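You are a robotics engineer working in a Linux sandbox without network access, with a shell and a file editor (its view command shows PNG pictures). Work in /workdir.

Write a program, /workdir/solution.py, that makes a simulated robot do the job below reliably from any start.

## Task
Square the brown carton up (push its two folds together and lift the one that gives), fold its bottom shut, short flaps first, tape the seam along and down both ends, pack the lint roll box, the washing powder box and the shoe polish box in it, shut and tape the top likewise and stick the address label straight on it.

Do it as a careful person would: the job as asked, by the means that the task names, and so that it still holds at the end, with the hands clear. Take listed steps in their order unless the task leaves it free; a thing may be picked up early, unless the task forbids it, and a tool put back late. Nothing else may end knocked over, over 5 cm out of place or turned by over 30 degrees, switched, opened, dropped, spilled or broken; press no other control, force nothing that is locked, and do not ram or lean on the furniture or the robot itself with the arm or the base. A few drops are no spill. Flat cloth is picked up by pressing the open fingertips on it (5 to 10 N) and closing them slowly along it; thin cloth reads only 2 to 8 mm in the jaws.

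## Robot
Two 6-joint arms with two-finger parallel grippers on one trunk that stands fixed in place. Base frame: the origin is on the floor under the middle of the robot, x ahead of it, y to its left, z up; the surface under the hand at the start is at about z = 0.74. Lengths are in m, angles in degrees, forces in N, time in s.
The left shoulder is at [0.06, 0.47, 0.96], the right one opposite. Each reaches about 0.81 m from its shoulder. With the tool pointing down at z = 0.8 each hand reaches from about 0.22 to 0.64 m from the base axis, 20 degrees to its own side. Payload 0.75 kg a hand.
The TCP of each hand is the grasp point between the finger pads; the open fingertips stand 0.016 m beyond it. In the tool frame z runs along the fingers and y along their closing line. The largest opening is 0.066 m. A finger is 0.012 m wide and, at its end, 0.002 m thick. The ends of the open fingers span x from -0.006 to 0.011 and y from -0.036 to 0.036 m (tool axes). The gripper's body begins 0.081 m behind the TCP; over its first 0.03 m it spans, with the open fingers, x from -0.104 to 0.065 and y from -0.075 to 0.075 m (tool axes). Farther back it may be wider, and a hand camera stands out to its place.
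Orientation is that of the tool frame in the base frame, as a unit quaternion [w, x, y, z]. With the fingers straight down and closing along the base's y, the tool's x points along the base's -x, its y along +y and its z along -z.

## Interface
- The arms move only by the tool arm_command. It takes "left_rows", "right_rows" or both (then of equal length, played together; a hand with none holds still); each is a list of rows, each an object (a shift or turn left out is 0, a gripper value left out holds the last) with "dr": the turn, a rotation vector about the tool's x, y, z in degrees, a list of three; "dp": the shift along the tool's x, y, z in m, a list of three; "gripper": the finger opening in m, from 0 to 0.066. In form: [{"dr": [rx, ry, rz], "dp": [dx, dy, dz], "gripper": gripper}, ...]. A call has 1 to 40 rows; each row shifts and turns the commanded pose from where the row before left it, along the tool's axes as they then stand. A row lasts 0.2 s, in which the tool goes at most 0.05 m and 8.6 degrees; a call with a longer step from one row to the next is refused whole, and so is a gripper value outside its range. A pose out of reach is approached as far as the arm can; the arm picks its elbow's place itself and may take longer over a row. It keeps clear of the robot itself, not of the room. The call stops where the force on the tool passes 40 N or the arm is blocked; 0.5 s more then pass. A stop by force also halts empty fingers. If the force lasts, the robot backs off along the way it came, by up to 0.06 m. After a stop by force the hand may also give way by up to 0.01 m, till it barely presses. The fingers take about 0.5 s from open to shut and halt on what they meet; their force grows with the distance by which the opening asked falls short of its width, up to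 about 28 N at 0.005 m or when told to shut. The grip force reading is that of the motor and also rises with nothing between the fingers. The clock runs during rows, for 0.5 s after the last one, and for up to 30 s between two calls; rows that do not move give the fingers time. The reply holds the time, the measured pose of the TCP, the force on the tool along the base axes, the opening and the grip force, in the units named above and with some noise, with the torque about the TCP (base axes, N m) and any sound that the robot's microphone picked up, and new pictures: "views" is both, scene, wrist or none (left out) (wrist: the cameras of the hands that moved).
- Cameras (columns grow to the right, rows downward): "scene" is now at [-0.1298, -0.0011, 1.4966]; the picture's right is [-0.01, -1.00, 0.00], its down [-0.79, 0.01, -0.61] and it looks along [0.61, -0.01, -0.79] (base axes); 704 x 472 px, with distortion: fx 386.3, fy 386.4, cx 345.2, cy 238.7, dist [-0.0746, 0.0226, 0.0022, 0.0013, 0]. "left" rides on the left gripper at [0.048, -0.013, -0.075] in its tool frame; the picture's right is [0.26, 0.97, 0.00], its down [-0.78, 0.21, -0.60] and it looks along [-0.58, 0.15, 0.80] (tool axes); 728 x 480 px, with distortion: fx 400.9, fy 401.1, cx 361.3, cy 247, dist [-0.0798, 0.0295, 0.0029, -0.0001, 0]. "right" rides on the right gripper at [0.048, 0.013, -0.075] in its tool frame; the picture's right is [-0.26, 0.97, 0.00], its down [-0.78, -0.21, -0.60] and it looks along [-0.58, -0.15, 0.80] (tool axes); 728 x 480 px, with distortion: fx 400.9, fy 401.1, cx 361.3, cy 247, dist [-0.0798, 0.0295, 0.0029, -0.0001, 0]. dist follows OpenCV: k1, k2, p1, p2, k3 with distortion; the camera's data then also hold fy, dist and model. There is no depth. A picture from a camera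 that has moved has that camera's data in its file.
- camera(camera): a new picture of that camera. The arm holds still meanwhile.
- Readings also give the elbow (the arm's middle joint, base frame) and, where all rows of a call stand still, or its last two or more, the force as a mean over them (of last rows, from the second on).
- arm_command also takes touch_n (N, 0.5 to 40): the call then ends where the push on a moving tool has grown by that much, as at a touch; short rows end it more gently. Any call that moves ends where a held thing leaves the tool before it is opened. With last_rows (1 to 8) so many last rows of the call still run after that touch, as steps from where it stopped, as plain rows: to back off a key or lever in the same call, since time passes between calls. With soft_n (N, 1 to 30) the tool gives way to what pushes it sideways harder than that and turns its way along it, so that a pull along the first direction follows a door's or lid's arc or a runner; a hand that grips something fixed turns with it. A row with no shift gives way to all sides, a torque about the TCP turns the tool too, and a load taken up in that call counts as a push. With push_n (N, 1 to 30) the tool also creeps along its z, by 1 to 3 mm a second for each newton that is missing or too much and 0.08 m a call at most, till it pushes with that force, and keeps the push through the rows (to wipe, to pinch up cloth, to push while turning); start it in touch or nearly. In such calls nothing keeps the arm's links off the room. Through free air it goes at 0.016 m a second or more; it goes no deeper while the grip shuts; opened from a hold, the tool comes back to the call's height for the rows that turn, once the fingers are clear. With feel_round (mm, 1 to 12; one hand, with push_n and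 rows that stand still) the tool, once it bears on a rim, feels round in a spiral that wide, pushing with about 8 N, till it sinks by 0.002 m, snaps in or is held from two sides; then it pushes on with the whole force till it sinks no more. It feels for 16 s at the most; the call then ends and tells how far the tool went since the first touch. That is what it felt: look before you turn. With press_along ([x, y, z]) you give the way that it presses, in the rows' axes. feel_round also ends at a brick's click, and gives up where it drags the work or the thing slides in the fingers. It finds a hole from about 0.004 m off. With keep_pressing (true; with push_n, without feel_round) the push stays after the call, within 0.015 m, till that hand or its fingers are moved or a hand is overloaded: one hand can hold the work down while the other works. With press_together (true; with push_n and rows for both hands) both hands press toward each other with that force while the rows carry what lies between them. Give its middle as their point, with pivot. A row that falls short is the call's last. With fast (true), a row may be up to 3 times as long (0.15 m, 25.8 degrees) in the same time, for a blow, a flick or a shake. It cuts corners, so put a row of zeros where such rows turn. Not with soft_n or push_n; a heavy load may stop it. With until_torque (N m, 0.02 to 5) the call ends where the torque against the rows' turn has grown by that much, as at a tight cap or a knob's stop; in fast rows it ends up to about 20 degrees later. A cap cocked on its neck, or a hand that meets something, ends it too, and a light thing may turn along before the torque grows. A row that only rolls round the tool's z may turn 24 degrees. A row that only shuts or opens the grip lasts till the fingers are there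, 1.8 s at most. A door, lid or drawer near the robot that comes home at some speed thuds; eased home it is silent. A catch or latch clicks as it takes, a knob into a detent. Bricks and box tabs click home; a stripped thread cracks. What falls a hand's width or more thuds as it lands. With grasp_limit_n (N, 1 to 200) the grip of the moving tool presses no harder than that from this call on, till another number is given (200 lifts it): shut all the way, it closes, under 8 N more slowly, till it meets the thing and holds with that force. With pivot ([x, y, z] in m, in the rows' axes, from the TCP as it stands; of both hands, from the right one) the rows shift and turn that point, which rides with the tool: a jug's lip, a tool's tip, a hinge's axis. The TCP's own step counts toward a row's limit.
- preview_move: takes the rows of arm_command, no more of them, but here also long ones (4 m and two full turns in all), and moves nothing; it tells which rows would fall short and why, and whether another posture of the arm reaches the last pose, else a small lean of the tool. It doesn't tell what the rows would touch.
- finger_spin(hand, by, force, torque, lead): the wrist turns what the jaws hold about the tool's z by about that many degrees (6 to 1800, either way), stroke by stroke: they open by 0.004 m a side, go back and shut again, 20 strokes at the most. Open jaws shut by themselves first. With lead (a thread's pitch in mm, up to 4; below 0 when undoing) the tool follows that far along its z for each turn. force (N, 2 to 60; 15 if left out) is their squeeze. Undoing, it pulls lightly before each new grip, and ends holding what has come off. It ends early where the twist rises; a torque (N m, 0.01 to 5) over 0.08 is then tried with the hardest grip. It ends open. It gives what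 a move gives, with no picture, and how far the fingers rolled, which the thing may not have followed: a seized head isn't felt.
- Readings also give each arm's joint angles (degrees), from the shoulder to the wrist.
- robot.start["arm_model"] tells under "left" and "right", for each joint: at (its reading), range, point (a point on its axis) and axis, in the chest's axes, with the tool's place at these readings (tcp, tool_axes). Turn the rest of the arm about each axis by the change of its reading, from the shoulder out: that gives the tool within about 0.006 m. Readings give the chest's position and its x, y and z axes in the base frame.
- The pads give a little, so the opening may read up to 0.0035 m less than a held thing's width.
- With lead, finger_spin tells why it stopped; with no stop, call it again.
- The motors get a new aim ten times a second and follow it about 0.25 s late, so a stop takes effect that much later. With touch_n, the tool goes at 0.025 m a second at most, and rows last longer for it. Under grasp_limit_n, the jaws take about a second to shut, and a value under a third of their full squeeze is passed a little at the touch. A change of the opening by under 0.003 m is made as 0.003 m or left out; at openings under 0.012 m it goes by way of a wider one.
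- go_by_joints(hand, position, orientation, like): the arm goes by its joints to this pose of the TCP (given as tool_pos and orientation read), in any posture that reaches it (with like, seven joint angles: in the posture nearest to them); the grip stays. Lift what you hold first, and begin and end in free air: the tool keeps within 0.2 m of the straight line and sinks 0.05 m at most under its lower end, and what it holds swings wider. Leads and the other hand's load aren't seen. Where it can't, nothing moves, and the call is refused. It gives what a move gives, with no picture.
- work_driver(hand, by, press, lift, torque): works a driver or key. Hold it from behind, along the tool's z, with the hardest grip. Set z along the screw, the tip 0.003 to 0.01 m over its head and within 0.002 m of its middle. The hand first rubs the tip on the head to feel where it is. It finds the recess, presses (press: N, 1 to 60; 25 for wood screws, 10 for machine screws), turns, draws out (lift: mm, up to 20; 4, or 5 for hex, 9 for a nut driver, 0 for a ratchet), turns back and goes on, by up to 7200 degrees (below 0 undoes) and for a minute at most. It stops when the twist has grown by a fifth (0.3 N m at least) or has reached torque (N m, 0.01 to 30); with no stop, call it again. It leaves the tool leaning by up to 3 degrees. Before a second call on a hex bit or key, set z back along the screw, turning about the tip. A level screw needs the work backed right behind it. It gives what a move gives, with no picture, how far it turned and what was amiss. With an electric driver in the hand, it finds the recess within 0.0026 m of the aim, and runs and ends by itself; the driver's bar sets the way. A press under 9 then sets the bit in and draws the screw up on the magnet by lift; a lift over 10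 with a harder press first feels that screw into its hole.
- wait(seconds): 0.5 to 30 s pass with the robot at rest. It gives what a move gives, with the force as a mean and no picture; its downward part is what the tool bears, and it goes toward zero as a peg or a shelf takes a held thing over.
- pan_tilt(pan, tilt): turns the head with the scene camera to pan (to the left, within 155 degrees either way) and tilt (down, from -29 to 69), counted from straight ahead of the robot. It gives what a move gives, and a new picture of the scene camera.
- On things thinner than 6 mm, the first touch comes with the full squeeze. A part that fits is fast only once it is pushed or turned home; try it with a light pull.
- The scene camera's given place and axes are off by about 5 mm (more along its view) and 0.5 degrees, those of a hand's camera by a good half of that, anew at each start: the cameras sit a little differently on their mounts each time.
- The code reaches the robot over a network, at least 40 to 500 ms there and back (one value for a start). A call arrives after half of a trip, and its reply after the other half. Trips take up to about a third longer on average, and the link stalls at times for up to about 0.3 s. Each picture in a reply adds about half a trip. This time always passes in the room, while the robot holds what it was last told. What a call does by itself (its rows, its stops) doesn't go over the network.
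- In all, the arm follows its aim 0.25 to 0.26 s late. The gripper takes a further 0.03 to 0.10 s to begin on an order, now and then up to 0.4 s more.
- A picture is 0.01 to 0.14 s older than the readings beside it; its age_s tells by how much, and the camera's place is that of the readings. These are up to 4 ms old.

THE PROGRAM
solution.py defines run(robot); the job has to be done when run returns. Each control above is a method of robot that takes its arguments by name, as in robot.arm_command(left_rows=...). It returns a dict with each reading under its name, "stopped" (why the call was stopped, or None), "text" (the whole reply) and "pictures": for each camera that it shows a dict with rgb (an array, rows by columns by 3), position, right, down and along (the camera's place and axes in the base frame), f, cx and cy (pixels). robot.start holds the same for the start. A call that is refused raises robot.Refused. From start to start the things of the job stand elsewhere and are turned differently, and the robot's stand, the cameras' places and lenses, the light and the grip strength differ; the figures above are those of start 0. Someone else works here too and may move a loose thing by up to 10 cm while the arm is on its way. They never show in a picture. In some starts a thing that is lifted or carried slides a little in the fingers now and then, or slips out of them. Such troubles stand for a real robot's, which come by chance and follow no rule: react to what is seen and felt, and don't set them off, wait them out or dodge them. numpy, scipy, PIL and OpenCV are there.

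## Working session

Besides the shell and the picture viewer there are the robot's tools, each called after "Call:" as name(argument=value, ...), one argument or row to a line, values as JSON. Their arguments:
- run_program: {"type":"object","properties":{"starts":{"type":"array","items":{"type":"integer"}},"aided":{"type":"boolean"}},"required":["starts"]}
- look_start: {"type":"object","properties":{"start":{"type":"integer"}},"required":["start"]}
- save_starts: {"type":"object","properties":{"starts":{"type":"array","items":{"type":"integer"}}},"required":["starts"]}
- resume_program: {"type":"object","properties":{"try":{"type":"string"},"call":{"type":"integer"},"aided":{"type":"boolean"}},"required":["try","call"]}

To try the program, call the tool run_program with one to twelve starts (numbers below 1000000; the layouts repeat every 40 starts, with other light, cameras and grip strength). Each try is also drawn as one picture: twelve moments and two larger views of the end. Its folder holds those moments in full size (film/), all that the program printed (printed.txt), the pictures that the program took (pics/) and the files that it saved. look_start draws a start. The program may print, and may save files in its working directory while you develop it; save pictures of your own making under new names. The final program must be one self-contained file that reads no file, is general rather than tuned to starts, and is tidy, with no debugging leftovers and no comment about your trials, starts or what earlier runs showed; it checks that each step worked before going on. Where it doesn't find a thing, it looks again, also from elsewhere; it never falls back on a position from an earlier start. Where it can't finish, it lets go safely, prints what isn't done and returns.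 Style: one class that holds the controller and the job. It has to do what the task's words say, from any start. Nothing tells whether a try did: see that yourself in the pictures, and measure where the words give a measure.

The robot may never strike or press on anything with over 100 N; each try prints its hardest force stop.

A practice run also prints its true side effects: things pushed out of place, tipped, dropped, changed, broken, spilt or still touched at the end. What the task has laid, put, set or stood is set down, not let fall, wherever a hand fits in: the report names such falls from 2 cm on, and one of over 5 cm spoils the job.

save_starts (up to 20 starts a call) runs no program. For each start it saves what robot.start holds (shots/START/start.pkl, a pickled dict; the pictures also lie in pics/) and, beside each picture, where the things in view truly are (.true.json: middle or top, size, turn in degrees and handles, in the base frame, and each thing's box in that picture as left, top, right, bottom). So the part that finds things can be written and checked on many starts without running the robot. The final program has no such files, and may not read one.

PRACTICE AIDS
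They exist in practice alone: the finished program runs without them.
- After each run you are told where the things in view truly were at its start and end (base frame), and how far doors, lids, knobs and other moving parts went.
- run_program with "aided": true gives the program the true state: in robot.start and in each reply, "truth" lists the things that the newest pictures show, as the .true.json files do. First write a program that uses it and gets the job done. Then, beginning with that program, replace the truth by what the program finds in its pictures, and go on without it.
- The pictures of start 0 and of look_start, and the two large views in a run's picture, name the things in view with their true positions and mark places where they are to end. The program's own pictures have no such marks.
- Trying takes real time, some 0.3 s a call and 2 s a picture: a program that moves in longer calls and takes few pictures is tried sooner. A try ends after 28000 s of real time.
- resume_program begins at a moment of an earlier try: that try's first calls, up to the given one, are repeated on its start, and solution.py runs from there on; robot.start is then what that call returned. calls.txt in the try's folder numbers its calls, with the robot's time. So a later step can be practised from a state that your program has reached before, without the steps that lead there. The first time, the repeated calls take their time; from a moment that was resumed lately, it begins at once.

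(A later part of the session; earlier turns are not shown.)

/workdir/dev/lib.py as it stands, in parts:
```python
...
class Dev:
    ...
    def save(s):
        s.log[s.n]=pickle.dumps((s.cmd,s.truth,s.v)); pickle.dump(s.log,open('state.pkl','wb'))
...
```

Call:
run_program(
  starts=[308,309,311,312,313,314,315,317,318,319,336,339],
)

```text
start 308: the program ran to its end; ended at 1964 s after 915 calls; force stops 0; side effects: none; picture: runs/205_start308/film.png
truly, at the start (base frame, m): brown carton middle [0.32, -0.044, 0.742], turned -104.0 degrees; lint roll box middle [0.55, 0.141, 0.763], turned 13.0 degrees; brown carton inside top [0.277, -0.033, 0.818], turned -104.0 degrees; washing powder box middle [0.56, -0.057, 0.76], turned -170.0 degrees; shoe polish box middle [0.528, -0.167, 0.758], turned 32.0 degrees; address label middle [0.462, 0.298, 0.815], turned -89.0 degrees; label feeder middle [0.488, 0.299, 0.777], turned -89.0 degrees; brown carton left wall middle [0.329, -0.01, 0.748], turned to 2.0 degrees (shut 90.0, open 0.0); brown carton left top flap middle [0.411, -0.031, 0.748], turned to 0.0 degrees (shut 90.0, open 0.0); brown carton left bottom flap middle [0.246, 0.011, 0.748], turned to 0.0 degrees (shut 90.0, open 0.0); brown carton back wall middle [0.282, -0.189, 0.751], turned to 178.0 degrees (shut 90.0, open 0.0); brown carton back top flap middle [0.368, -0.211, 0.751], turned to 0.0 degrees (shut 90.0, open 0.0); brown carton back bottom flap middle [0.196, -0.167, 0.751], turned to 0.0 degrees (shut 90.0, open 0.0); brown carton front top flap middle [0.406, -0.066, 0.742], turned to 0.0 degrees (shut 90.0, open 0.0); brown carton front bottom flap middle [0.234, -0.022, 0.742], turned to 0.0 degrees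 (shut 90.0, open 0.0); red tape gun middle [0.389, -0.363, 0.769], turned 6.0 degrees
truly, at the end (base frame, m): brown carton middle [0.446, -0.056, 0.792], turned -43.0 degrees; address label middle [0.411, -0.093, 0.845], turned -132.0 degrees; twin castor middle [0.455, 0.532, 0.784], turned -90.0 degrees; twin castor middle [0.455, 0.609, 0.784], turned -90.0 degrees; twin castor middle [0.535, 0.532, 0.784], turned -90.0 degrees; twin castor middle [0.535, 0.608, 0.784], turned -90.0 degrees; red tape gun middle [0.383, -0.361, 0.769], turned 4.0 degrees; castor block middle [0.495, 0.58, 0.753], turned -90.0 degrees; label feeder middle [0.488, 0.299, 0.777], turned -89.0 degrees
truly, parts that move: brown carton left wall turns from 90 (shut) to 0 (open) degrees: 2 at the start, 2 to 135 on the way, 88.5 at the end; brown carton left top flap turns from 90 (shut) to 0 (open) degrees: 0 at the start, -14.3 to 91.4 on the way, 89.9 at the end; brown carton left bottom flap turns from 90 (shut) to 0 (open) degrees: 0 at the start, -13.1 to 95.2 on the way, 89.8 at the end; brown carton back wall turns from 90 (shut) to 0 (open) degrees: 178 at the start, 45 to 178 on the way, 91.5 at the end; brown carton back top flap turns from 90 (shut) to 0 (open) degrees: 0 at the start, -1 to 90.3 on the way, 90.2 at the end; brown carton back bottom flap turns from 90 (shut) to 0 (open) degrees: 0 at the start, -8.5 to 90.3 on the way, 90.1 at the end; brown carton front top flap turns from 90 (shut) to 0 (open) degrees: 0 at the start, -80.1 to 90.3 on the way, 90.2 at the end; brown carton front bottom flap turns from 90 (shut) to 0 (open) degrees: 0 at the start, -1.5 to 90.5 on the way, 90 at the end

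start 309: the program ran to its end; ended at 1917 s after 949 calls; force stops 0; side effects: none; picture: runs/205_start309/film.png
truly, at the start (base frame, m): lint roll box middle [0.409, 0.161, 0.763], turned 30.0 degrees; brown carton inside top [0.273, -0.062, 0.818], turned -78.0 degrees; washing powder box middle [0.605, 0.027, 0.76], turned -161.0 degrees; shoe polish box middle [0.646, -0.191, 0.758], turned 99.0 degrees; address label middle [0.512, 0.288, 0.815], turned -81.0 degrees; label feeder middle [0.538, 0.292, 0.777], turned -81.0 degrees; brown carton back wall middle [0.348, -0.2, 0.751], turned to 178.0 degrees (shut 90.0, open 0.0); brown carton back bottom flap middle [0.261, -0.218, 0.751], turned to 0.0 degrees (shut 90.0, open 0.0); brown carton back top flap middle [0.435, -0.181, 0.751], turned to 0.0 degrees (shut 90.0, open 0.0); brown carton left top flap middle [0.393, -0.001, 0.748], turned to 0.0 degrees (shut 90.0, open 0.0); brown carton left wall middle [0.31, -0.019, 0.748], turned to 2.0 degrees (shut 90.0, open 0.0); brown carton front bottom flap middle [0.23, -0.071, 0.742], turned to 0.0 degrees (shut 90.0, open 0.0); brown carton left bottom flap middle [0.227, -0.036, 0.748], turned to 0.0 degrees (shut 90.0, open 0.0); brown carton front top flap middle [0.404, -0.035, 0.742], turned to 0.0 degrees (shut 90.0, open 0.0); red tape gun middle [0.368, -0.369, 0.769], turned 7.0 degrees; twin castor middle [0.505, 0.532, 0.784], turned -90.0 degrees
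truly, at the end (base frame, m): address label middle [0.41, -0.115, 0.845], turned -133.0 degrees; twin castor middle [0.505, 0.532, 0.784], turned -90.0 degrees; twin castor middle [0.505, 0.608, 0.784], turned -90.0 degrees; red tape gun middle [0.356, -0.373, 0.769], turned 5.0 degrees; twin castor middle [0.585, 0.532, 0.784], turned -90.0 degrees; twin castor middle [0.585, 0.608, 0.784], turned -90.0 degrees; castor block middle [0.545, 0.58, 0.753], turned -90.0 degrees; label feeder middle [0.538, 0.292, 0.777], turned -81.0 degrees; brown carton back top flap middle [0.367, -0.162, 0.843], turned to 90.2 degrees (shut 90.0, open 0.0); brown carton back wall middle [0.34, -0.189, 0.792], turned to 90.4 degrees (shut 90.0, open 0.0)
truly, parts that move: brown carton back wall turns from 90 (shut) to 0 (open) degrees: 178 at the start, 45 to 178 on the way, 90.4 at the end; brown carton back bottom flap turns from 90 (shut) to 0 (open) degrees: 0 at the start, -20.9 to 90.3 on the way, 90.1 at the end; brown carton back top flap turns from 90 (shut) to 0 (open) degrees: 0 at the start, -1.9 to 90.7 on the way, 90.2 at the end; brown carton left top flap turns from 90 (shut) to 0 (open) degrees: 0 at the start, -13.9 to 96.4 on the way, 90 at the end; brown carton left wall turns from 90 (shut) to 0 (open) degrees: 2 at the start, 2 to 135 on the way, 89.6 at the end; brown carton front bottom flap turns from 90 (shut) to 0 (open) degrees: 0 at the start, -0.7 to 90.8 on the way, 90.1 at the end; brown carton left bottom flap turns from 90 (shut) to 0 (open) degrees: 0 at the start, -13.7 to 99.7 on the way, 89.8 at the end; brown carton front top flap turns from 90 (shut) to 0 (open) degrees: 0 at the start, -79.9 to 90.3 on the way, 90.3 at the end

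start 311: the program ran to its end; ended at 1915 s after 880 calls; force stops 0; side effects: none; picture: runs/205_start311/film.png
truly, at the start (base frame, m): brown carton middle [0.311, -0.043, 0.742], turned -64.0 degrees; lint roll box middle [0.362, 0.263, 0.763], turned -115.0 degrees; brown carton inside top [0.271, -0.063, 0.818], turned -64.0 degrees; washing powder box middle [0.587, 0.008, 0.76], turned 146.0 degrees; shoe polish box middle [0.594, -0.18, 0.758], turned 145.0 degrees; address label middle [0.526, 0.194, 0.815], turned -63.0 degrees; brown carton back wall middle [0.377, -0.177, 0.751], turned to 178.0 degrees (shut 90.0, open 0.0); brown carton back bottom flap middle [0.298, -0.217, 0.751], turned to 0.0 degrees (shut 90.0, open 0.0); brown carton front bottom flap middle [0.231, -0.082, 0.742], turned to 0.0 degrees (shut 90.0, open 0.0); brown carton back top flap middle [0.457, -0.137, 0.751], turned to 0.0 degrees (shut 90.0, open 0.0); brown carton left wall middle [0.295, -0.011, 0.748], turned to 2.0 degrees (shut 90.0, open 0.0); brown carton left bottom flap middle [0.219, -0.049, 0.748], turned to 0.0 degrees (shut 90.0, open 0.0); brown carton front top flap middle [0.39, -0.003, 0.742], turned to 0.0 degrees (shut 90.0, open 0.0); brown carton left top flap middle [0.371, 0.027, 0.748], turned to 0.0 degrees (shut 90.0, open 0.0); red tape gun middle [0.497, -0.319, 0.769], turned 2.0 degrees; label feeder middle [0.549, 0.206, 0.777], turned -63.0 degrees
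truly, at the end (base frame, m): address label middle [0.399, -0.061, 0.845], turned -130.0 degrees; twin castor middle [0.505, 0.532, 0.784], turned -90.0 degrees; twin castor middle [0.505, 0.608, 0.784], turned -90.0 degrees; twin castor middle [0.585, 0.532, 0.784], turned -90.0 degrees; twin castor middle [0.585, 0.608, 0.784], turned -90.0 degrees; castor block middle [0.545, 0.58, 0.753], turned -90.0 degrees; red tape gun middle [0.487, -0.321, 0.769], turned 3.0 degrees
truly, parts that move: brown carton back wall turns from 90 (shut) to 0 (open) degrees: 178 at the start, 45 to 178 on the way, 91.5 at the end; brown carton back bottom flap turns from 90 (shut) to 0 (open) degrees: 0 at the start, -21.7 to 90.3 on the way, 90.2 at the end; brown carton front bottom flap turns from 90 (shut) to 0 (open) degrees: 0 at the start, -1 to 90.6 on the way, 90 at the end; brown carton back top flap turns from 90 (shut) to 0 (open) degrees: 0 at the start, -2.3 to 90.6 on the way, 90.2 at the end; brown carton left wall turns from 90 (shut) to 0 (open) degrees: 2 at the start, 2 to 135 on the way, 88.5 at the end; brown carton left bottom flap turns from 90 (shut) to 0 (open) degrees: 0 at the start, -14.3 to 96.7 on the way, 89.8 at the end; brown carton front top flap turns from 90 (shut) to 0 (open) degrees: 0 at the start, -83.5 to 90.3 on the way, 90.2 at the end; brown carton left top flap turns from 90 (shut) to 0 (open) degrees: 0 at the start, -14 to 94.6 on the way, 89.9 at the end

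start 312: the program ran to its end; ended at 1802 s after 917 calls; force stops 0; side effects: none; picture: runs/205_start312/film.png
truly, at the start (base frame, m): brown carton middle [0.453, -0.08, 0.742], turned -91.0 degrees; lint roll box middle [0.633, -0.08, 0.765], turned 51.0 degrees; brown carton inside top [0.409, -0.08, 0.818], turned -91.0 degrees; washing powder box middle [0.632, -0.195, 0.76], turned -71.0 degrees; shoe polish box middle [0.643, -0.304, 0.758], turned 29.0 degrees; address label middle [0.433, 0.133, 0.815], turned -104.0 degrees; brown carton back wall middle [0.451, -0.23, 0.751], turned to 178.0 degrees (shut 90.0, open 0.0); brown carton back bottom flap middle [0.362, -0.229, 0.751], turned to 0.0 degrees (shut 90.0, open 0.0); brown carton back top flap middle [0.54, -0.232, 0.751], turned to 0.0 degrees (shut 90.0, open 0.0); red tape gun middle [0.43, -0.477, 0.769], turned 17.0 degrees; brown carton front bottom flap middle [0.364, -0.079, 0.742], turned to 0.0 degrees (shut 90.0, open 0.0); brown carton front top flap middle [0.542, -0.082, 0.742], turned to -0.0 degrees (shut 90.0, open 0.0); brown carton left wall middle [0.454, -0.045, 0.748], turned to 2.0 degrees (shut 90.0, open 0.0); brown carton left bottom flap middle [0.369, -0.044, 0.748], turned to 0.0 degrees (shut 90.0, open 0.0); brown carton left top flap middle [0.539, -0.047, 0.748], turned to 0.0 degrees (shut 90.0, open 0.0); label feeder middle [0.458, 0.127, 0.777], turned -104.0 degrees
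truly, at the end (base frame, m): brown carton middle [0.443, -0.082, 0.792], turned -46.0 degrees; address label middle [0.407, -0.119, 0.845], turned -135.0 degrees; red tape gun middle [0.419, -0.476, 0.769], turned 17.0 degrees; twin castor middle [0.555, 0.459, 0.784], turned -90.0 degrees; twin castor middle [0.555, 0.383, 0.784], turned -90.0 degrees; twin castor middle [0.635, 0.459, 0.784], turned -90.0 degrees; castor block middle [0.595, 0.43, 0.753], turned -90.0 degrees; brown carton back top flap middle [0.362, -0.165, 0.843], turned to 90.2 degrees (shut 90.0, open 0.0); twin castor middle [0.635, 0.383, 0.784], turned -90.0 degrees; brown carton back wall middle [0.334, -0.191, 0.792], turned to 91.1 degrees (shut 90.0, open 0.0)
truly, parts that move: brown carton back wall turns from 90 (shut) to 0 (open) degrees: 178 at the start, 46.9 to 178 on the way, 91.1 at the end; brown carton back bottom flap turns from 90 (shut) to 0 (open) degrees: 0 at the start, -16.5 to 90.3 on the way, 90.2 at the end; brown carton back top flap turns from 90 (shut) to 0 (open) degrees: 0 at the start, -1.6 to 90.3 on the way, 90.2 at the end; brown carton front bottom flap turns from 90 (shut) to 0 (open) degrees: 0 at the start, -2.3 to 90.6 on the way, 90 at the end; brown carton front top flap turns from 90 (shut) to 0 (open) degrees: -0 at the start, -79.8 to 90.3 on the way, 90.2 at the end; brown carton left wall turns from 90 (shut) to 0 (open) degrees: 2 at the start, 2 to 133.1 on the way, 88.9 at the end; brown carton left bottom flap turns from 90 (shut) to 0 (open) degrees: 0 at the start, -12.7 to 96.5 on the way, 89.8 at the end; brown carton left top flap turns from 90 (shut) to 0 (open) degrees: 0 at the start, -13.6 to 96.1 on the way, 89.9 at the end

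start 313: the program ran to its end; ended at 1778 s after 862 calls; force stops 0; side effects: none; picture: runs/205_start313/film.png
truly, at the start (base frame, m): brown carton middle [0.321, 0.1, 0.742], turned -86.0 degrees; lint roll box middle [0.343, 0.286, 0.763], turned -127.0 degrees; brown carton inside top [0.276, 0.096, 0.818], turned -86.0 degrees; washing powder box middle [0.532, 0.054, 0.76], turned 56.0 degrees; shoe polish box middle [0.566, 0.193, 0.758], turned -140.0 degrees; address label middle [0.504, 0.33, 0.815], turned -65.0 degrees; brown carton back wall middle [0.332, -0.05, 0.751], turned to 178.0 degrees (shut 90.0, open 0.0); brown carton back bottom flap middle [0.244, -0.057, 0.751], turned to 0.0 degrees (shut 90.0, open 0.0); brown carton front bottom flap middle [0.232, 0.093, 0.742], turned to 0.0 degrees (shut 90.0, open 0.0); brown carton back top flap middle [0.421, -0.043, 0.751], turned to 0.0 degrees (shut 90.0, open 0.0); brown carton left wall middle [0.318, 0.135, 0.748], turned to 2.0 degrees (shut 90.0, open 0.0); brown carton left bottom flap middle [0.233, 0.128, 0.748], turned to 0.0 degrees (shut 90.0, open 0.0); label feeder middle [0.528, 0.341, 0.777], turned -65.0 degrees; brown carton front top flap middle [0.409, 0.106, 0.742], turned to 0.0 degrees (shut 90.0, open 0.0); brown carton left top flap middle [0.403, 0.141, 0.748], turned to 0.0 degrees (shut 90.0, open 0.0); twin castor middle [0.455, 0.582, 0.784], turned -90.0 degrees
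truly, at the end (base frame, m): brown carton middle [0.433, -0.022, 0.792], turned -40.0 degrees; address label middle [0.397, -0.063, 0.845], turned -129.0 degrees; twin castor middle [0.455, 0.582, 0.784], turned -90.0 degrees; twin castor middle [0.455, 0.659, 0.784], turned -90.0 degrees; twin castor middle [0.535, 0.582, 0.784], turned -90.0 degrees; twin castor middle [0.535, 0.658, 0.784], turned -90.0 degrees; castor block middle [0.495, 0.63, 0.753], turned -90.0 degrees; red tape gun middle [0.419, -0.301, 0.769], turned 5.0 degrees; label feeder middle [0.528, 0.341, 0.777], turned -65.0 degrees
truly, parts that move: brown carton back wall turns from 90 (shut) to 0 (open) degrees: 178 at the start, 45 to 178 on the way, 90.8 at the end; brown carton back bottom flap turns from 90 (shut) to 0 (open) degrees: 0 at the start, -11.3 to 90.3 on the way, 90 at the end; brown carton front bottom flap turns from 90 (shut) to 0 (open) degrees: 0 at the start, -0.8 to 90.9 on the way, 90 at the end; brown carton back top flap turns from 90 (shut) to 0 (open) degrees: 0 at the start, -1.1 to 90.8 on the way, 90.2 at the end; brown carton left wall turns from 90 (shut) to 0 (open) degrees: 2 at the start, 2 to 135 on the way, 89.2 at the end; brown carton left bottom flap turns from 90 (shut) to 0 (open) degrees: 0 at the start, -13.7 to 102 on the way, 89.7 at the end; brown carton front top flap turns from 90 (shut) to 0 (open) degrees: 0 at the start, -88.5 to 90.3 on the way, 90.3 at the end; brown carton left top flap turns from 90 (shut) to 0 (open) degrees: 0 at the start, -14.9 to 98.2 on the way, 89.9 at the end

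start 314: the program ran to its end; ended at 1877 s after 850 calls; force stops 0; side effects: none; picture: runs/205_start314/film.png
truly, at the start (base frame, m): brown carton middle [0.314, -0.068, 0.742], turned -83.0 degrees; lint roll box middle [0.526, 0.053, 0.763], turned 11.0 degrees; brown carton inside top [0.269, -0.074, 0.818], turned -83.0 degrees; washing powder box middle [0.567, -0.091, 0.76], turned 40.0 degrees; shoe polish box middle [0.583, -0.235, 0.758], turned 49.0 degrees; address label middle [0.517, 0.241, 0.815], turned -101.0 degrees; brown carton back wall middle [0.332, -0.217, 0.751], turned to 178.0 degrees (shut 90.0, open 0.0); brown carton back top flap middle [0.42, -0.206, 0.751], turned to 0.0 degrees (shut 90.0, open 0.0); brown carton back bottom flap middle [0.244, -0.228, 0.751], turned to 0.0 degrees (shut 90.0, open 0.0); brown carton front top flap middle [0.402, -0.057, 0.742], turned to 0.0 degrees (shut 90.0, open 0.0); brown carton left wall middle [0.309, -0.033, 0.748], turned to 2.0 degrees (shut 90.0, open 0.0); brown carton left top flap middle [0.394, -0.023, 0.748], turned to 0.0 degrees (shut 90.0, open 0.0); brown carton front bottom flap middle [0.225, -0.079, 0.742], turned to 0.0 degrees (shut 90.0, open 0.0); red tape gun middle [0.466, -0.409, 0.769], turned -2.0 degrees; brown carton left bottom flap middle [0.225, -0.044, 0.748], turned to 0.0 degrees (shut 90.0, open 0.0); label feeder middle [0.542, 0.236, 0.777], turned -101.0 degrees
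truly, at the end (base frame, m): brown carton middle [0.441, -0.092, 0.792], turned -46.0 degrees; address label middle [0.409, -0.129, 0.845], turned -134.0 degrees; twin castor middle [0.505, 0.483, 0.784], turned -90.0 degrees; twin castor middle [0.505, 0.559, 0.784], turned -90.0 degrees; red tape gun middle [0.469, -0.414, 0.769], turned -5.0 degrees; twin castor middle [0.585, 0.483, 0.784], turned -90.0 degrees; twin castor middle [0.585, 0.559, 0.784], turned -90.0 degrees; castor block middle [0.545, 0.53, 0.753], turned -90.0 degrees; brown carton back top flap middle [0.359, -0.173, 0.843], turned to 90.2 degrees (shut 90.0, open 0.0); brown carton back wall middle [0.331, -0.2, 0.792], turned to 90.5 degrees (shut 90.0, open 0.0)
truly, parts that move: brown carton back wall turns from 90 (shut) to 0 (open) degrees: 178 at the start, 45 to 178 on the way, 90.5 at the end; brown carton back top flap turns from 90 (shut) to 0 (open) degrees: 0 at the start, -1.4 to 90.9 on the way, 90.2 at the end; brown carton back bottom flap turns from 90 (shut) to 0 (open) degrees: 0 at the start, -12.1 to 90.4 on the way, 90.2 at the end; brown carton front top flap turns from 90 (shut) to 0 (open) degrees: 0 at the start, -92.6 to 90.4 on the way, 90.3 at the end; brown carton left wall turns from 90 (shut) to 0 (open) degrees: 2 at the start, 2 to 135 on the way, 89.5 at the end; brown carton left top flap turns from 90 (shut) to 0 (open) degrees: 0 at the start, -13.2 to 106.5 on the way, 90 at the end; brown carton front bottom flap turns from 90 (shut) to 0 (open) degrees: 0 at the start, 0 to 91.2 on the way, 90 at the end; brown carton left bottom flap turns from 90 (shut) to 0 (open) degrees: 0 at the start, -12.7 to 105.9 on the way, 89.8 at the end

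start 315: the program ran to its end; ended at 2050 s after 948 calls; force stops 0; side effects: none; picture: runs/205_start315/film.png
truly, at the start (base frame, m): brown carton middle [0.404, 0.035, 0.742], turned -86.0 degrees; lint roll box middle [0.592, 0.161, 0.763], turned -117.0 degrees; brown carton inside top [0.359, 0.031, 0.818], turned -86.0 degrees; washing powder box middle [0.599, -0.039, 0.76], turned -170.0 degrees; shoe polish box middle [0.611, -0.177, 0.758], turned 54.0 degrees; address label middle [0.585, 0.316, 0.815], turned -119.0 degrees; brown carton back bottom flap middle [0.327, -0.121, 0.751], turned to 0.0 degrees (shut 90.0, open 0.0); brown carton back wall middle [0.415, -0.115, 0.751], turned to 178.0 degrees (shut 90.0, open 0.0); brown carton left wall middle [0.401, 0.07, 0.748], turned to 2.0 degrees (shut 90.0, open 0.0); brown carton left bottom flap middle [0.316, 0.063, 0.748], turned to 0.0 degrees (shut 90.0, open 0.0); brown carton left top flap middle [0.486, 0.076, 0.748], turned to 0.0 degrees (shut 90.0, open 0.0); brown carton front bottom flap middle [0.315, 0.028, 0.742], turned to 0.0 degrees (shut 90.0, open 0.0); brown carton back top flap middle [0.504, -0.108, 0.751], turned to 0.0 degrees (shut 90.0, open 0.0); brown carton front top flap middle [0.492, 0.041, 0.742], turned to 0.0 degrees (shut 90.0, open 0.0); label feeder middle [0.608, 0.303, 0.777], turned -119.0 degrees; red tape gun middle [0.514, -0.323, 0.769], turned 6.0 degrees
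truly, at the end (base frame, m): brown carton middle [0.438, -0.023, 0.792], turned -41.0 degrees; address label middle [0.404, -0.057, 0.845], turned -130.0 degrees; twin castor middle [0.555, 0.532, 0.784], turned -90.0 degrees; twin castor middle [0.555, 0.608, 0.784], turned -90.0 degrees; twin castor middle [0.635, 0.532, 0.784], turned -90.0 degrees; twin castor middle [0.635, 0.608, 0.784], turned -90.0 degrees; castor block middle [0.595, 0.58, 0.753], turned -90.0 degrees; red tape gun middle [0.505, -0.323, 0.769], turned 5.0 degrees
truly, parts that move: brown carton back bottom flap turns from 90 (shut) to 0 (open) degrees: 0 at the start, -21.7 to 90.3 on the way, 90 at the end; brown carton back wall turns from 90 (shut) to 0 (open) degrees: 178 at the start, 45 to 178 on the way, 90.8 at the end; brown carton left wall turns from 90 (shut) to 0 (open) degrees: 2 at the start, 2 to 135 on the way, 89.2 at the end; brown carton left bottom flap turns from 90 (shut) to 0 (open) degrees: 0 at the start, -14.6 to 101.3 on the way, 89.7 at the end; brown carton left top flap turns from 90 (shut) to 0 (open) degrees: 0 at the start, -14.9 to 96.9 on the way, 90 at the end; brown carton front bottom flap turns from 90 (shut) to 0 (open) degrees: 0 at the start, 0 to 90.9 on the way, 90 at the end; brown carton back top flap turns from 90 (shut) to 0 (open) degrees: 0 at the start, -0.9 to 90.8 on the way, 90.2 at the end; brown carton front top flap turns from 90 (shut) to 0 (open) degrees: 0 at the start, -81.2 to 90.3 on the way, 90.3 at the end

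start 317: the program ran to its end; ended at 1743 s after 896 calls; force stops 0; side effects: none; picture: runs/205_start317/film.png
truly, at the start (base frame, m): lint roll box middle [0.406, 0.278, 0.763], turned 1.0 degrees; brown carton inside top [0.275, 0.06, 0.818], turned -76.0 degrees; washing powder box middle [0.591, 0.02, 0.76], turned 13.0 degrees; shoe polish box middle [0.569, -0.127, 0.758], turned 63.0 degrees; address label middle [0.567, 0.343, 0.815], turned -109.0 degrees; label feeder middle [0.592, 0.334, 0.777], turned -109.0 degrees; brown carton back bottom flap middle [0.269, -0.096, 0.751], turned to 0.0 degrees (shut 90.0, open 0.0); brown carton back wall middle [0.355, -0.074, 0.751], turned to 178.0 degrees (shut 90.0, open 0.0); twin castor middle [0.505, 0.583, 0.784], turned -90.0 degrees; brown carton front bottom flap middle [0.232, 0.049, 0.742], turned to 0.0 degrees (shut 90.0, open 0.0); brown carton left bottom flap middle [0.227, 0.084, 0.748], turned to 0.0 degrees (shut 90.0, open 0.0); brown carton back top flap middle [0.441, -0.052, 0.751], turned to 0.0 degrees (shut 90.0, open 0.0); twin castor middle [0.585, 0.583, 0.784], turned -90.0 degrees; brown carton left wall middle [0.31, 0.105, 0.748], turned to 2.0 degrees (shut 90.0, open 0.0); brown carton left top flap middle [0.392, 0.126, 0.748], turned to 0.0 degrees (shut 90.0, open 0.0); brown carton front top flap middle [0.404, 0.093, 0.742], turned to 0.0 degrees (shut 90.0, open 0.0)
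truly, at the end (base frame, m): address label middle [0.4, -0.063, 0.845], turned -132.0 degrees; twin castor middle [0.505, 0.583, 0.784], turned -90.0 degrees; twin castor middle [0.505, 0.659, 0.784], turned -90.0 degrees; twin castor middle [0.585, 0.583, 0.784], turned -90.0 degrees; red tape gun middle [0.437, -0.314, 0.769], turned -2.0 degrees; twin castor middle [0.585, 0.659, 0.784], turned -90.0 degrees; castor block middle [0.545, 0.63, 0.753], turned -90.0 degrees; label feeder middle [0.592, 0.334, 0.777], turned -109.0 degrees
truly, parts that move: brown carton back bottom flap turns from 90 (shut) to 0 (open) degrees: 0 at the start, -12.1 to 90.4 on the way, 90 at the end; brown carton back wall turns from 90 (shut) to 0 (open) degrees: 178 at the start, 45 to 178 on the way, 90.9 at the end; brown carton front bottom flap turns from 90 (shut) to 0 (open) degrees: 0 at the start, -1.5 to 90.9 on the way, 90.1 at the end; brown carton left bottom flap turns from 90 (shut) to 0 (open) degrees: 0 at the start, -13.6 to 102.4 on the way, 89.8 at the end; brown carton back top flap turns from 90 (shut) to 0 (open) degrees: 0 at the start, -1.4 to 90.8 on the way, 90.2 at the end; brown carton left wall turns from 90 (shut) to 0 (open) degrees: 2 at the start, 2 to 135 on the way, 89.1 at the end; brown carton left top flap turns from 90 (shut) to 0 (open) degrees: 0 at the start, -14 to 106.9 on the way, 90 at the end; brown carton front top flap turns from 90 (shut) to 0 (open) degrees: 0 at the start, -81.3 to 90.3 on the way, 90.3 at the end

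start 318: the program ran to its end; ended at 1656 s after 878 calls; force stops 0; side effects: none; picture: runs/205_start318/film.png
truly, at the start (base frame, m): brown carton middle [0.311, 0.009, 0.742], turned -90.0 degrees; lint roll box middle [0.567, 0.164, 0.763], turned -3.0 degrees; brown carton inside top [0.266, 0.009, 0.818], turned -90.0 degrees; washing powder box middle [0.566, -0.037, 0.76], turned -118.0 degrees; shoe polish box middle [0.557, -0.166, 0.758], turned 153.0 degrees; address label middle [0.462, 0.321, 0.815], turned -66.0 degrees; brown carton back wall middle [0.31, -0.141, 0.751], turned to 178.0 degrees (shut 90.0, open 0.0); brown carton back bottom flap middle [0.221, -0.14, 0.751], turned to 0.0 degrees (shut 90.0, open 0.0); brown carton left wall middle [0.311, 0.044, 0.748], turned to 2.0 degrees (shut 90.0, open 0.0); brown carton back top flap middle [0.399, -0.141, 0.751], turned to 0.0 degrees (shut 90.0, open 0.0); brown carton left bottom flap middle [0.226, 0.045, 0.748], turned to 0.0 degrees (shut 90.0, open 0.0); brown carton left top flap middle [0.396, 0.044, 0.748], turned to 0.0 degrees (shut 90.0, open 0.0); brown carton front bottom flap middle [0.222, 0.01, 0.742], turned to 0.0 degrees (shut 90.0, open 0.0); brown carton front top flap middle [0.4, 0.009, 0.742], turned to 0.0 degrees (shut 90.0, open 0.0); label feeder middle [0.486, 0.331, 0.777], turned -66.0 degrees; red tape gun middle [0.429, -0.339, 0.769], turned 0.0 degrees
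truly, at the end (base frame, m): address label middle [0.402, -0.074, 0.845], turned -128.0 degrees; twin castor middle [0.505, 0.533, 0.784], turned -90.0 degrees; twin castor middle [0.505, 0.609, 0.784], turned -90.0 degrees; red tape gun middle [0.427, -0.341, 0.769], turned -1.0 degrees; twin castor middle [0.585, 0.533, 0.784], turned -90.0 degrees; twin castor middle [0.585, 0.609, 0.784], turned -90.0 degrees; label feeder middle [0.486, 0.331, 0.777], turned -66.0 degrees; castor block middle [0.545, 0.58, 0.753], turned -90.0 degrees
truly, parts that move: brown carton back wall turns from 90 (shut) to 0 (open) degrees: 178 at the start, 45 to 178 on the way, 90.8 at the end; brown carton back bottom flap turns from 90 (shut) to 0 (open) degrees: 0 at the start, -20.1 to 90.3 on the way, 90 at the end; brown carton left wall turns from 90 (shut) to 0 (open) degrees: 2 at the start, 2 to 135 on the way, 89.2 at the end; brown carton back top flap turns from 90 (shut) to 0 (open) degrees: 0 at the start, -1.4 to 90.7 on the way, 90.2 at the end; brown carton left bottom flap turns from 90 (shut) to 0 (open) degrees: 0 at the start, -13.2 to 102.3 on the way, 89.8 at the end; brown carton left top flap turns from 90 (shut) to 0 (open) degrees: 0 at the start, -14.4 to 96.6 on the way, 89.9 at the end; brown carton front bottom flap turns from 90 (shut) to 0 (open) degrees: 0 at the start, -1 to 90.3 on the way, 90.1 at the end; brown carton front top flap turns from 90 (shut) to 0 (open) degrees: 0 at the start, -81.9 to 90.3 on the way, 90.2 at the end

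start 319: the program ran to its end; ended at 2063 s after 974 calls; force stops 1, the hardest at 40 N; side effects: none; picture: runs/205_start319/film.png
truly, at the start (base frame, m): brown carton middle [0.296, -0.041, 0.742], turned -91.0 degrees; lint roll box middle [0.515, -0.108, 0.763], turned -94.0 degrees; brown carton inside top [0.251, -0.04, 0.818], turned -91.0 degrees; washing powder box middle [0.58, -0.287, 0.76], turned 177.0 degrees; shoe polish box middle [0.485, -0.291, 0.758], turned -5.0 degrees; address label middle [0.442, 0.122, 0.815], turned -60.0 degrees; brown carton back top flap middle [0.381, -0.194, 0.751], turned to 0.0 degrees (shut 90.0, open 0.0); brown carton left top flap middle [0.381, -0.008, 0.748], turned to 0.0 degrees (shut 90.0, open 0.0); brown carton left wall middle [0.296, -0.006, 0.748], turned to 2.0 degrees (shut 90.0, open 0.0); brown carton back wall middle [0.292, -0.191, 0.751], turned to 178.0 degrees (shut 90.0, open 0.0); label feeder middle [0.465, 0.134, 0.777], turned -60.0 degrees; brown carton front top flap middle [0.384, -0.044, 0.742], turned to 0.0 degrees (shut 90.0, open 0.0); brown carton left bottom flap middle [0.212, -0.004, 0.748], turned to 0.0 degrees (shut 90.0, open 0.0); red tape gun middle [0.474, -0.493, 0.769], turned -11.0 degrees; brown carton back bottom flap middle [0.203, -0.189, 0.751], turned to 0.0 degrees (shut 90.0, open 0.0); leaflet middle [0.749, -0.109, 0.873], turned -92.0 degrees
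truly, at the end (base frame, m): address label middle [0.412, -0.129, 0.845], turned -134.0 degrees; twin castor middle [0.455, 0.459, 0.784], turned -90.0 degrees; twin castor middle [0.455, 0.383, 0.784], turned -90.0 degrees; red tape gun middle [0.467, -0.493, 0.769], turned -13.0 degrees; twin castor middle [0.535, 0.459, 0.784], turned -90.0 degrees; twin castor middle [0.535, 0.383, 0.784], turned -90.0 degrees; castor block middle [0.495, 0.43, 0.753], turned -90.0 degrees; brown carton back top flap middle [0.366, -0.173, 0.843], turned to 90.2 degrees (shut 90.0, open 0.0); brown carton back wall middle [0.339, -0.2, 0.792], turned to 91.7 degrees (shut 90.0, open 0.0)
truly, parts that move: brown carton back top flap turns from 90 (shut) to 0 (open) degrees: 0 at the start, -1.5 to 90.6 on the way, 90.2 at the end; brown carton left top flap turns from 90 (shut) to 0 (open) degrees: 0 at the start, -14.3 to 96.9 on the way, 89.9 at the end; brown carton left wall turns from 90 (shut) to 0 (open) degrees: 2 at the start, 2 to 133.4 on the way, 88.3 at the end; brown carton back wall turns from 90 (shut) to 0 (open) degrees: 178 at the start, 46.6 to 178 on the way, 91.7 at the end; brown carton front top flap turns from 90 (shut) to 0 (open) degrees: 0 at the start, -85.5 to 90.3 on the way, 90.3 at the end; brown carton left bottom flap turns from 90 (shut) to 0 (open) degrees: 0 at the start, -14.3 to 102.4 on the way, 89.7 at the end; brown carton back bottom flap turns from 90 (shut) to 0 (open) degrees: 0 at the start, -21.7 to 90.3 on the way, 90 at the end; brown carton front bottom flap turns from 90 (shut) to 0 (open) degrees: 0 at the start, -1.6 to 90.8 on the way, 90 at the end

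start 336: the program ran to its end; ended at 1669 s after 902 calls; force stops 0; side effects: none; picture: runs/205_start336/film.png
truly, at the start (base frame, m): brown carton middle [0.422, -0.163, 0.742], turned -119.0 degrees; lint roll box middle [0.396, 0.068, 0.763], turned 12.0 degrees; brown carton inside top [0.383, -0.141, 0.818], turned -119.0 degrees; washing powder box middle [0.61, -0.083, 0.76], turned -16.0 degrees; shoe polish box middle [0.65, -0.187, 0.758], turned 116.0 degrees; address label middle [0.593, 0.14, 0.815], turned -94.0 degrees; brown carton back wall middle [0.349, -0.294, 0.751], turned to 178.0 degrees (shut 90.0, open 0.0); brown carton back top flap middle [0.427, -0.337, 0.751], turned to 0.0 degrees (shut 90.0, open 0.0); brown carton back bottom flap middle [0.272, -0.25, 0.751], turned to 0.0 degrees (shut 90.0, open 0.0); brown carton front top flap middle [0.5, -0.206, 0.742], turned to 0.0 degrees (shut 90.0, open 0.0); brown carton left wall middle [0.439, -0.132, 0.748], turned to 2.0 degrees (shut 90.0, open 0.0); brown carton front bottom flap middle [0.345, -0.119, 0.742], turned to 0.0 degrees (shut 90.0, open 0.0); red tape gun middle [0.458, -0.445, 0.769], turned 5.0 degrees; brown carton left top flap middle [0.514, -0.173, 0.748], turned to 0.0 degrees (shut 90.0, open 0.0); brown carton left bottom flap middle [0.365, -0.091, 0.748], turned to 0.0 degrees (shut 90.0, open 0.0); label feeder middle [0.619, 0.138, 0.777], turned -94.0 degrees
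truly, at the end (base frame, m): brown carton middle [0.45, -0.081, 0.792], turned -45.0 degrees; address label middle [0.413, -0.12, 0.845], turned -134.0 degrees; red tape gun middle [0.444, -0.44, 0.769], turned 7.0 degrees; twin castor middle [0.555, 0.508, 0.784], turned -90.0 degrees; twin castor middle [0.555, 0.432, 0.784], turned -90.0 degrees; twin castor middle [0.635, 0.508, 0.784], turned -90.0 degrees; castor block middle [0.595, 0.48, 0.753], turned -90.0 degrees; twin castor middle [0.635, 0.432, 0.784], turned -90.0 degrees; brown carton back top flap middle [0.368, -0.163, 0.843], turned to 90.2 degrees (shut 90.0, open 0.0); brown carton back wall middle [0.341, -0.19, 0.792], turned to 90.1 degrees (shut 90.0, open 0.0)
truly, parts that move: brown carton back wall turns from 90 (shut) to 0 (open) degrees: 178 at the start, 45 to 178 on the way, 90.1 at the end; brown carton back top flap turns from 90 (shut) to 0 (open) degrees: 0 at the start, -1.4 to 90.3 on the way, 90.2 at the end; brown carton back bottom flap turns from 90 (shut) to 0 (open) degrees: 0 at the start, -20.7 to 90.3 on the way, 90.2 at the end; brown carton front top flap turns from 90 (shut) to 0 (open) degrees: 0 at the start, -76.8 to 90.3 on the way, 90.3 at the end; brown carton left wall turns from 90 (shut) to 0 (open) degrees: 2 at the start, 2 to 135 on the way, 89.9 at the end; brown carton front bottom flap turns from 90 (shut) to 0 (open) degrees: 0 at the start, -1 to 90.8 on the way, 90.1 at the end; brown carton left top flap turns from 90 (shut) to 0 (open) degrees: 0 at the start, -13.7 to 102.9 on the way, 89.9 at the end; brown carton left bottom flap turns from 90 (shut) to 0 (open) degrees: 0 at the start, -13.6 to 100 on the way, 89.9 at the end

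start 339: the program ran to its end; ended at 1579 s after 872 calls; force stops 0; side effects: none; picture: runs/205_start339/film.png
truly, at the start (base frame, m): brown carton middle [0.341, -0.028, 0.742], turned -93.0 degrees; lint roll box middle [0.546, 0.043, 0.763], turned -137.0 degrees; brown carton inside top [0.296, -0.026, 0.818], turned -93.0 degrees; washing powder box middle [0.602, -0.115, 0.76], turned -83.0 degrees; shoe polish box middle [0.529, -0.245, 0.758], turned -49.0 degrees; address label middle [0.423, 0.242, 0.815], turned -83.0 degrees; brown carton back top flap middle [0.422, -0.183, 0.751], turned to 0.0 degrees (shut 90.0, open 0.0); brown carton back wall middle [0.333, -0.178, 0.751], turned to 178.0 degrees (shut 90.0, open 0.0); brown carton back bottom flap middle [0.244, -0.173, 0.751], turned to 0.0 degrees (shut 90.0, open 0.0); brown carton front top flap middle [0.43, -0.033, 0.742], turned to 0.0 degrees (shut 90.0, open 0.0); brown carton left top flap middle [0.428, 0.002, 0.748], turned to 0.0 degrees (shut 90.0, open 0.0); brown carton left wall middle [0.343, 0.007, 0.748], turned to 2.0 degrees (shut 90.0, open 0.0); label feeder middle [0.448, 0.245, 0.777], turned -83.0 degrees; brown carton left bottom flap middle [0.258, 0.011, 0.748], turned to 0.0 degrees (shut 90.0, open 0.0); brown carton front bottom flap middle [0.252, -0.024, 0.742], turned to 0.0 degrees (shut 90.0, open 0.0); red tape gun middle [0.395, -0.397, 0.769], turned 0.0 degrees
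truly, at the end (base frame, m): brown carton middle [0.441, -0.088, 0.792], turned -46.0 degrees; address label middle [0.403, -0.126, 0.845], turned -134.0 degrees; twin castor middle [0.505, 0.482, 0.784], turned -90.0 degrees; twin castor middle [0.505, 0.558, 0.784], turned -90.0 degrees; red tape gun middle [0.396, -0.401, 0.769], turned -2.0 degrees; twin castor middle [0.585, 0.482, 0.784], turned -90.0 degrees; twin castor middle [0.585, 0.558, 0.784], turned -90.0 degrees; castor block middle [0.545, 0.53, 0.753], turned -90.0 degrees; brown carton back top flap middle [0.36, -0.171, 0.843], turned to 90.2 degrees (shut 90.0, open 0.0); label feeder middle [0.448, 0.245, 0.777], turned -83.0 degrees; brown carton back wall middle [0.333, -0.197, 0.792], turned to 91.2 degrees (shut 90.0, open 0.0)
truly, parts that move: brown carton back top flap turns from 90 (shut) to 0 (open) degrees: 0 at the start, -1.3 to 90.7 on the way, 90.2 at the end; brown carton back wall turns from 90 (shut) to 0 (open) degrees: 178 at the start, 45 to 178 on the way, 91.2 at the end; brown carton back bottom flap turns from 90 (shut) to 0 (open) degrees: 0 at the start, -20.1 to 90.3 on the way, 90.2 at the end; brown carton front top flap turns from 90 (shut) to 0 (open) degrees: 0 at the start, -94.8 to 90.3 on the way, 90.3 at the end; brown carton left top flap turns from 90 (shut) to 0 (open) degrees: 0 at the start, -14.4 to 103 on the way, 90 at the end; brown carton left wall turns from 90 (shut) to 0 (open) degrees: 2 at the start, 2 to 135 on the way, 88.8 at the end; brown carton left bottom flap turns from 90 (shut) to 0 (open) degrees: 0 at the start, -14 to 103.4 on the way, 89.8 at the end; brown carton front bottom flap turns from 90 (shut) to 0 (open) degrees: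 0 at the start, -0.5 to 91 on the way, 90.1 at the end
```

View /workdir/tmp/m.png

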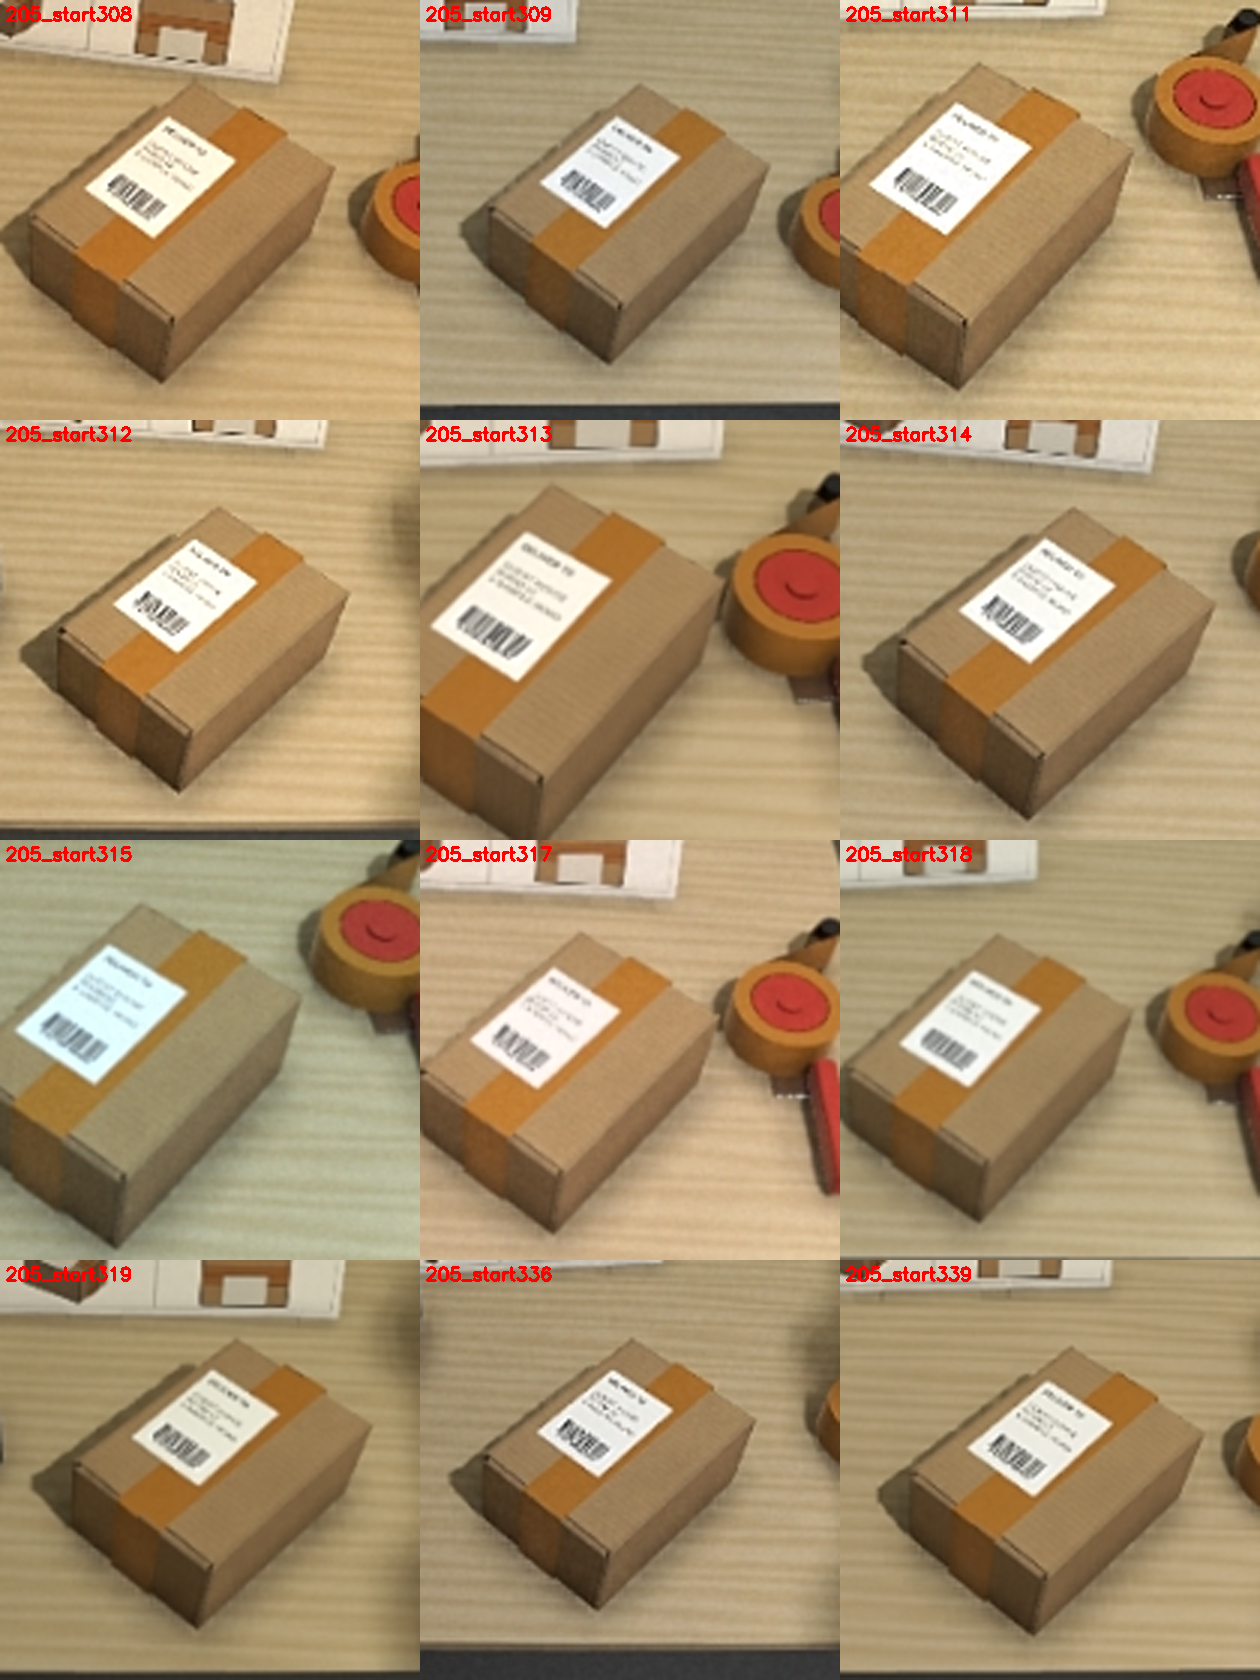

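```bash
cd /workdir && cat dev/farend.py dev/tapepics.py dev/mos.py; for d in runs/205*; do grep -vE "^[0-9]+ [0-9.]+ s [a-z_]+$" $d/calls.txt | head -5 | sed "s|^|$d |" | cut -c1-200; done; for d in runs/205*; do echo -n "${d:14} "; ls $d/pics/*.png | sed -E 's/.*\///' | sort -n | sed -E 's/[0-9]+_(.).*/\1/' | tr -d '\n' | cut -c20-; done; ls runs/205_start319/film
```

```text
import glob,sys
for a in sys.argv[1:]:
  for r in sorted(glob.glob(f'/workdir/runs/{a}*')):
    C=[l.split() for l in open(r+'/calls.txt') if l[0].isdigit()]
    for i,c in enumerate(C[:-12]):
        if c[3]=='pan_tilt' and C[i+1][3]=='camera' and C[i-2][3]=='camera' and C[i-1][3]=='arm_command' and all(x[3]=='arm_command' for x in C[i+2:i+9]):
            j=i+2
            while j<len(C) and C[j][3]=='arm_command': j+=1
            print(r.split('/')[-1],i,' '.join(f"{float(C[k][1])-float(C[k-1][1]):.1f}" for k in range(i+2,j)))
import sys; sys.path.insert(0,'/workdir/dev')
from har import *
from PIL import Image
tiles=[]
for lg in sorted(glob.glob(f'/workdir/runs/{sys.argv[1]}*/log.txt')):
    K=pickle.load(open(lg[:-7]+'kept.pkl','rb')); n=0
    for l in open(lg):
        m=re.match(r'#(\d+)',l)
        if m: n=int(m.group(1))
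        if l.startswith('tape [') and (len(sys.argv)>2 or '[1. 1. 1. 1.]' not in l):
            v=[k for k in K if k[1]['camera']=='scene' and k[0]<=n+1][-1][1]; im=cv2.imdecode(v['rgb'],1)
            p=v['axes'].T@(vec(.39,-.145,.87)-v['place']); u,w=int(v['cx']+v['f']*p[0]/p[2]),int(v['cy']+v['f']*p[1]/p[2])
            t=cv2.resize(im[w-70:w+70,u-70:u+70],None,fx=3,fy=3,interpolation=cv2.INTER_CUBIC); cv2.putText(t,lg.split('/')[3][9:]+l[4:-1],(5,20),0,0.6,(255,0,0),2); tiles.append(t)
while len(tiles)%3: tiles.append(0*tiles[0])
Image.fromarray(np.vstack([np.hstack(tiles[i:i+3]) for i in range(0,len(tiles),3)])).save('/workdir/tmp/m.png')
import sys
from PIL import Image
run=sys.argv[1]; fs=sys.argv[2:]
ims=[Image.open(f'/workdir/runs/{run}/pics/{f}.png').convert('RGB') for f in fs]
W=728;H=480
m=Image.new('RGB',(2*W,(len(ims)+1)//2*H))
for i,im in enumerate(ims): m.paste(im,((i%2)*W,(i//2)*H))
m.save('/workdir/tmp/m.png')
308 rrrsrrssslrssssssssssssssrssslsssssssssssrssllssssssslsssssslssssssrsssssssssssssssssssrssslsssssssssssrslsssssssss
309 rrrsllssslrssssssssssssssrssslsssssssssssrllsllssssssslssssssllssssssslllssssssrrrsssssssssssssssssrssslsssssssssssrslsssssssss
311 rrrsssslrssssssssssssssrssslsssssssssssrssssssslsssssssssssrsssssrsssssrrssssssrsssssssssssssssssrssslsssssssssssrslsssssssss
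312 rrrsssslrssssssssssssssrssslsssssssssssrssssllsssssssllslsssssssssrssssssssrrssrsssssssssssssssssrssslsssssssssssrslsssssssss
313 rrrsssssslrssssssssssssssrssslsssssssssssrllssssssslsssssslsssssslsssssssssssssssssssrssslsssssssssssrslsssssssss
314 rrrsssslrssssssssssssssrssslsssssssssssrllssssslssssssrssssssssrsssssssssssssssssssrssslsssssssssssrslsssssssss
315 rrrsrrslrssssssssssssssrssslsssssssssssrsssssrlsssssssssllsllssssssslsssssslssssssrsssssssssssssssssssrssslsssssssssssrslsssssssss
317 rrrsrrssslrssssssssssssssrssslsssssssssssrllssssssslsssssslssssssrsssssssssssssssssssrssslsssssssssssrslsssssssss
318 rrrsrrssslrssssssssssssssrssslsssssssssssrssllssssssslssssssllslssssssrsssssssssssssssssrssslsssssssssssrslsssssssss
319 rrrsrrrrssssslrssssssssssssssrssslsssssssssssrllsssssssllslssssssssssssrssssssrsssssssssssssssssssrssslsssssssssssrslsssssssss
336 rrrsllssslrssllslrssssssssssssssrssslsssssssssssrllssssslssssssrrrssssssrsssssssssssssssssrssslsssssssssssrslsssssssss
339 rrrsrrslrssssssssssssssssrssslsssssssssssrllssssssslssssssrrrssssssrsssssssssssssssssrssslsssssssssssrslsssssssss
00_0s.png
01_620s.png
02_1024s.png
03_1350s.png
04_1491s.png
05_1677s.png
06_1784s.png
07_1823s.png
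08_1894s.png
09_1947s.png
10_2027s.png
11_2063s.png
```

```bash
cd /workdir && cat > dev/hidden.py <<'E'
import glob,re,sys
from PIL import Image,ImageDraw
R=sorted(glob.glob(f'/workdir/runs/{sys.argv[1]}*')); W,H=250,190
m=Image.new('RGB',(8*W,(len(R)+1)//2*H))
for k,r in enumerate(R):
    P=sorted(glob.glob(r+'/pics/*.png'),key=lambda p:int(p.split('/')[-1].split('_')[0])); s=''.join(p.split('_')[-1][0] for p in P)
    T=list(re.finditer('rssslsssssssssssr',s)); assert len(T)==2
    for j,(i,box) in enumerate(((T[0].end()-2,(290,130,550,328)),(T[0].end()-1,(48,0,680,480)),(T[1].start()-11,(250,130,510,328)),(T[1].end()-1,(48,0,680,480)))):
        im=Image.open(P[i]).convert('RGB').crop(box).resize((W,H),Image.LANCZOS)
        if j==0: ImageDraw.Draw(im).text((3,3),r[-3:],fill='red')
        m.paste(im,((k%2*4+j)*W,k//2*H))
m.save('/workdir/tmp/m.png')
E
python dev/hidden.py 205_
```

```text
(no output)
```

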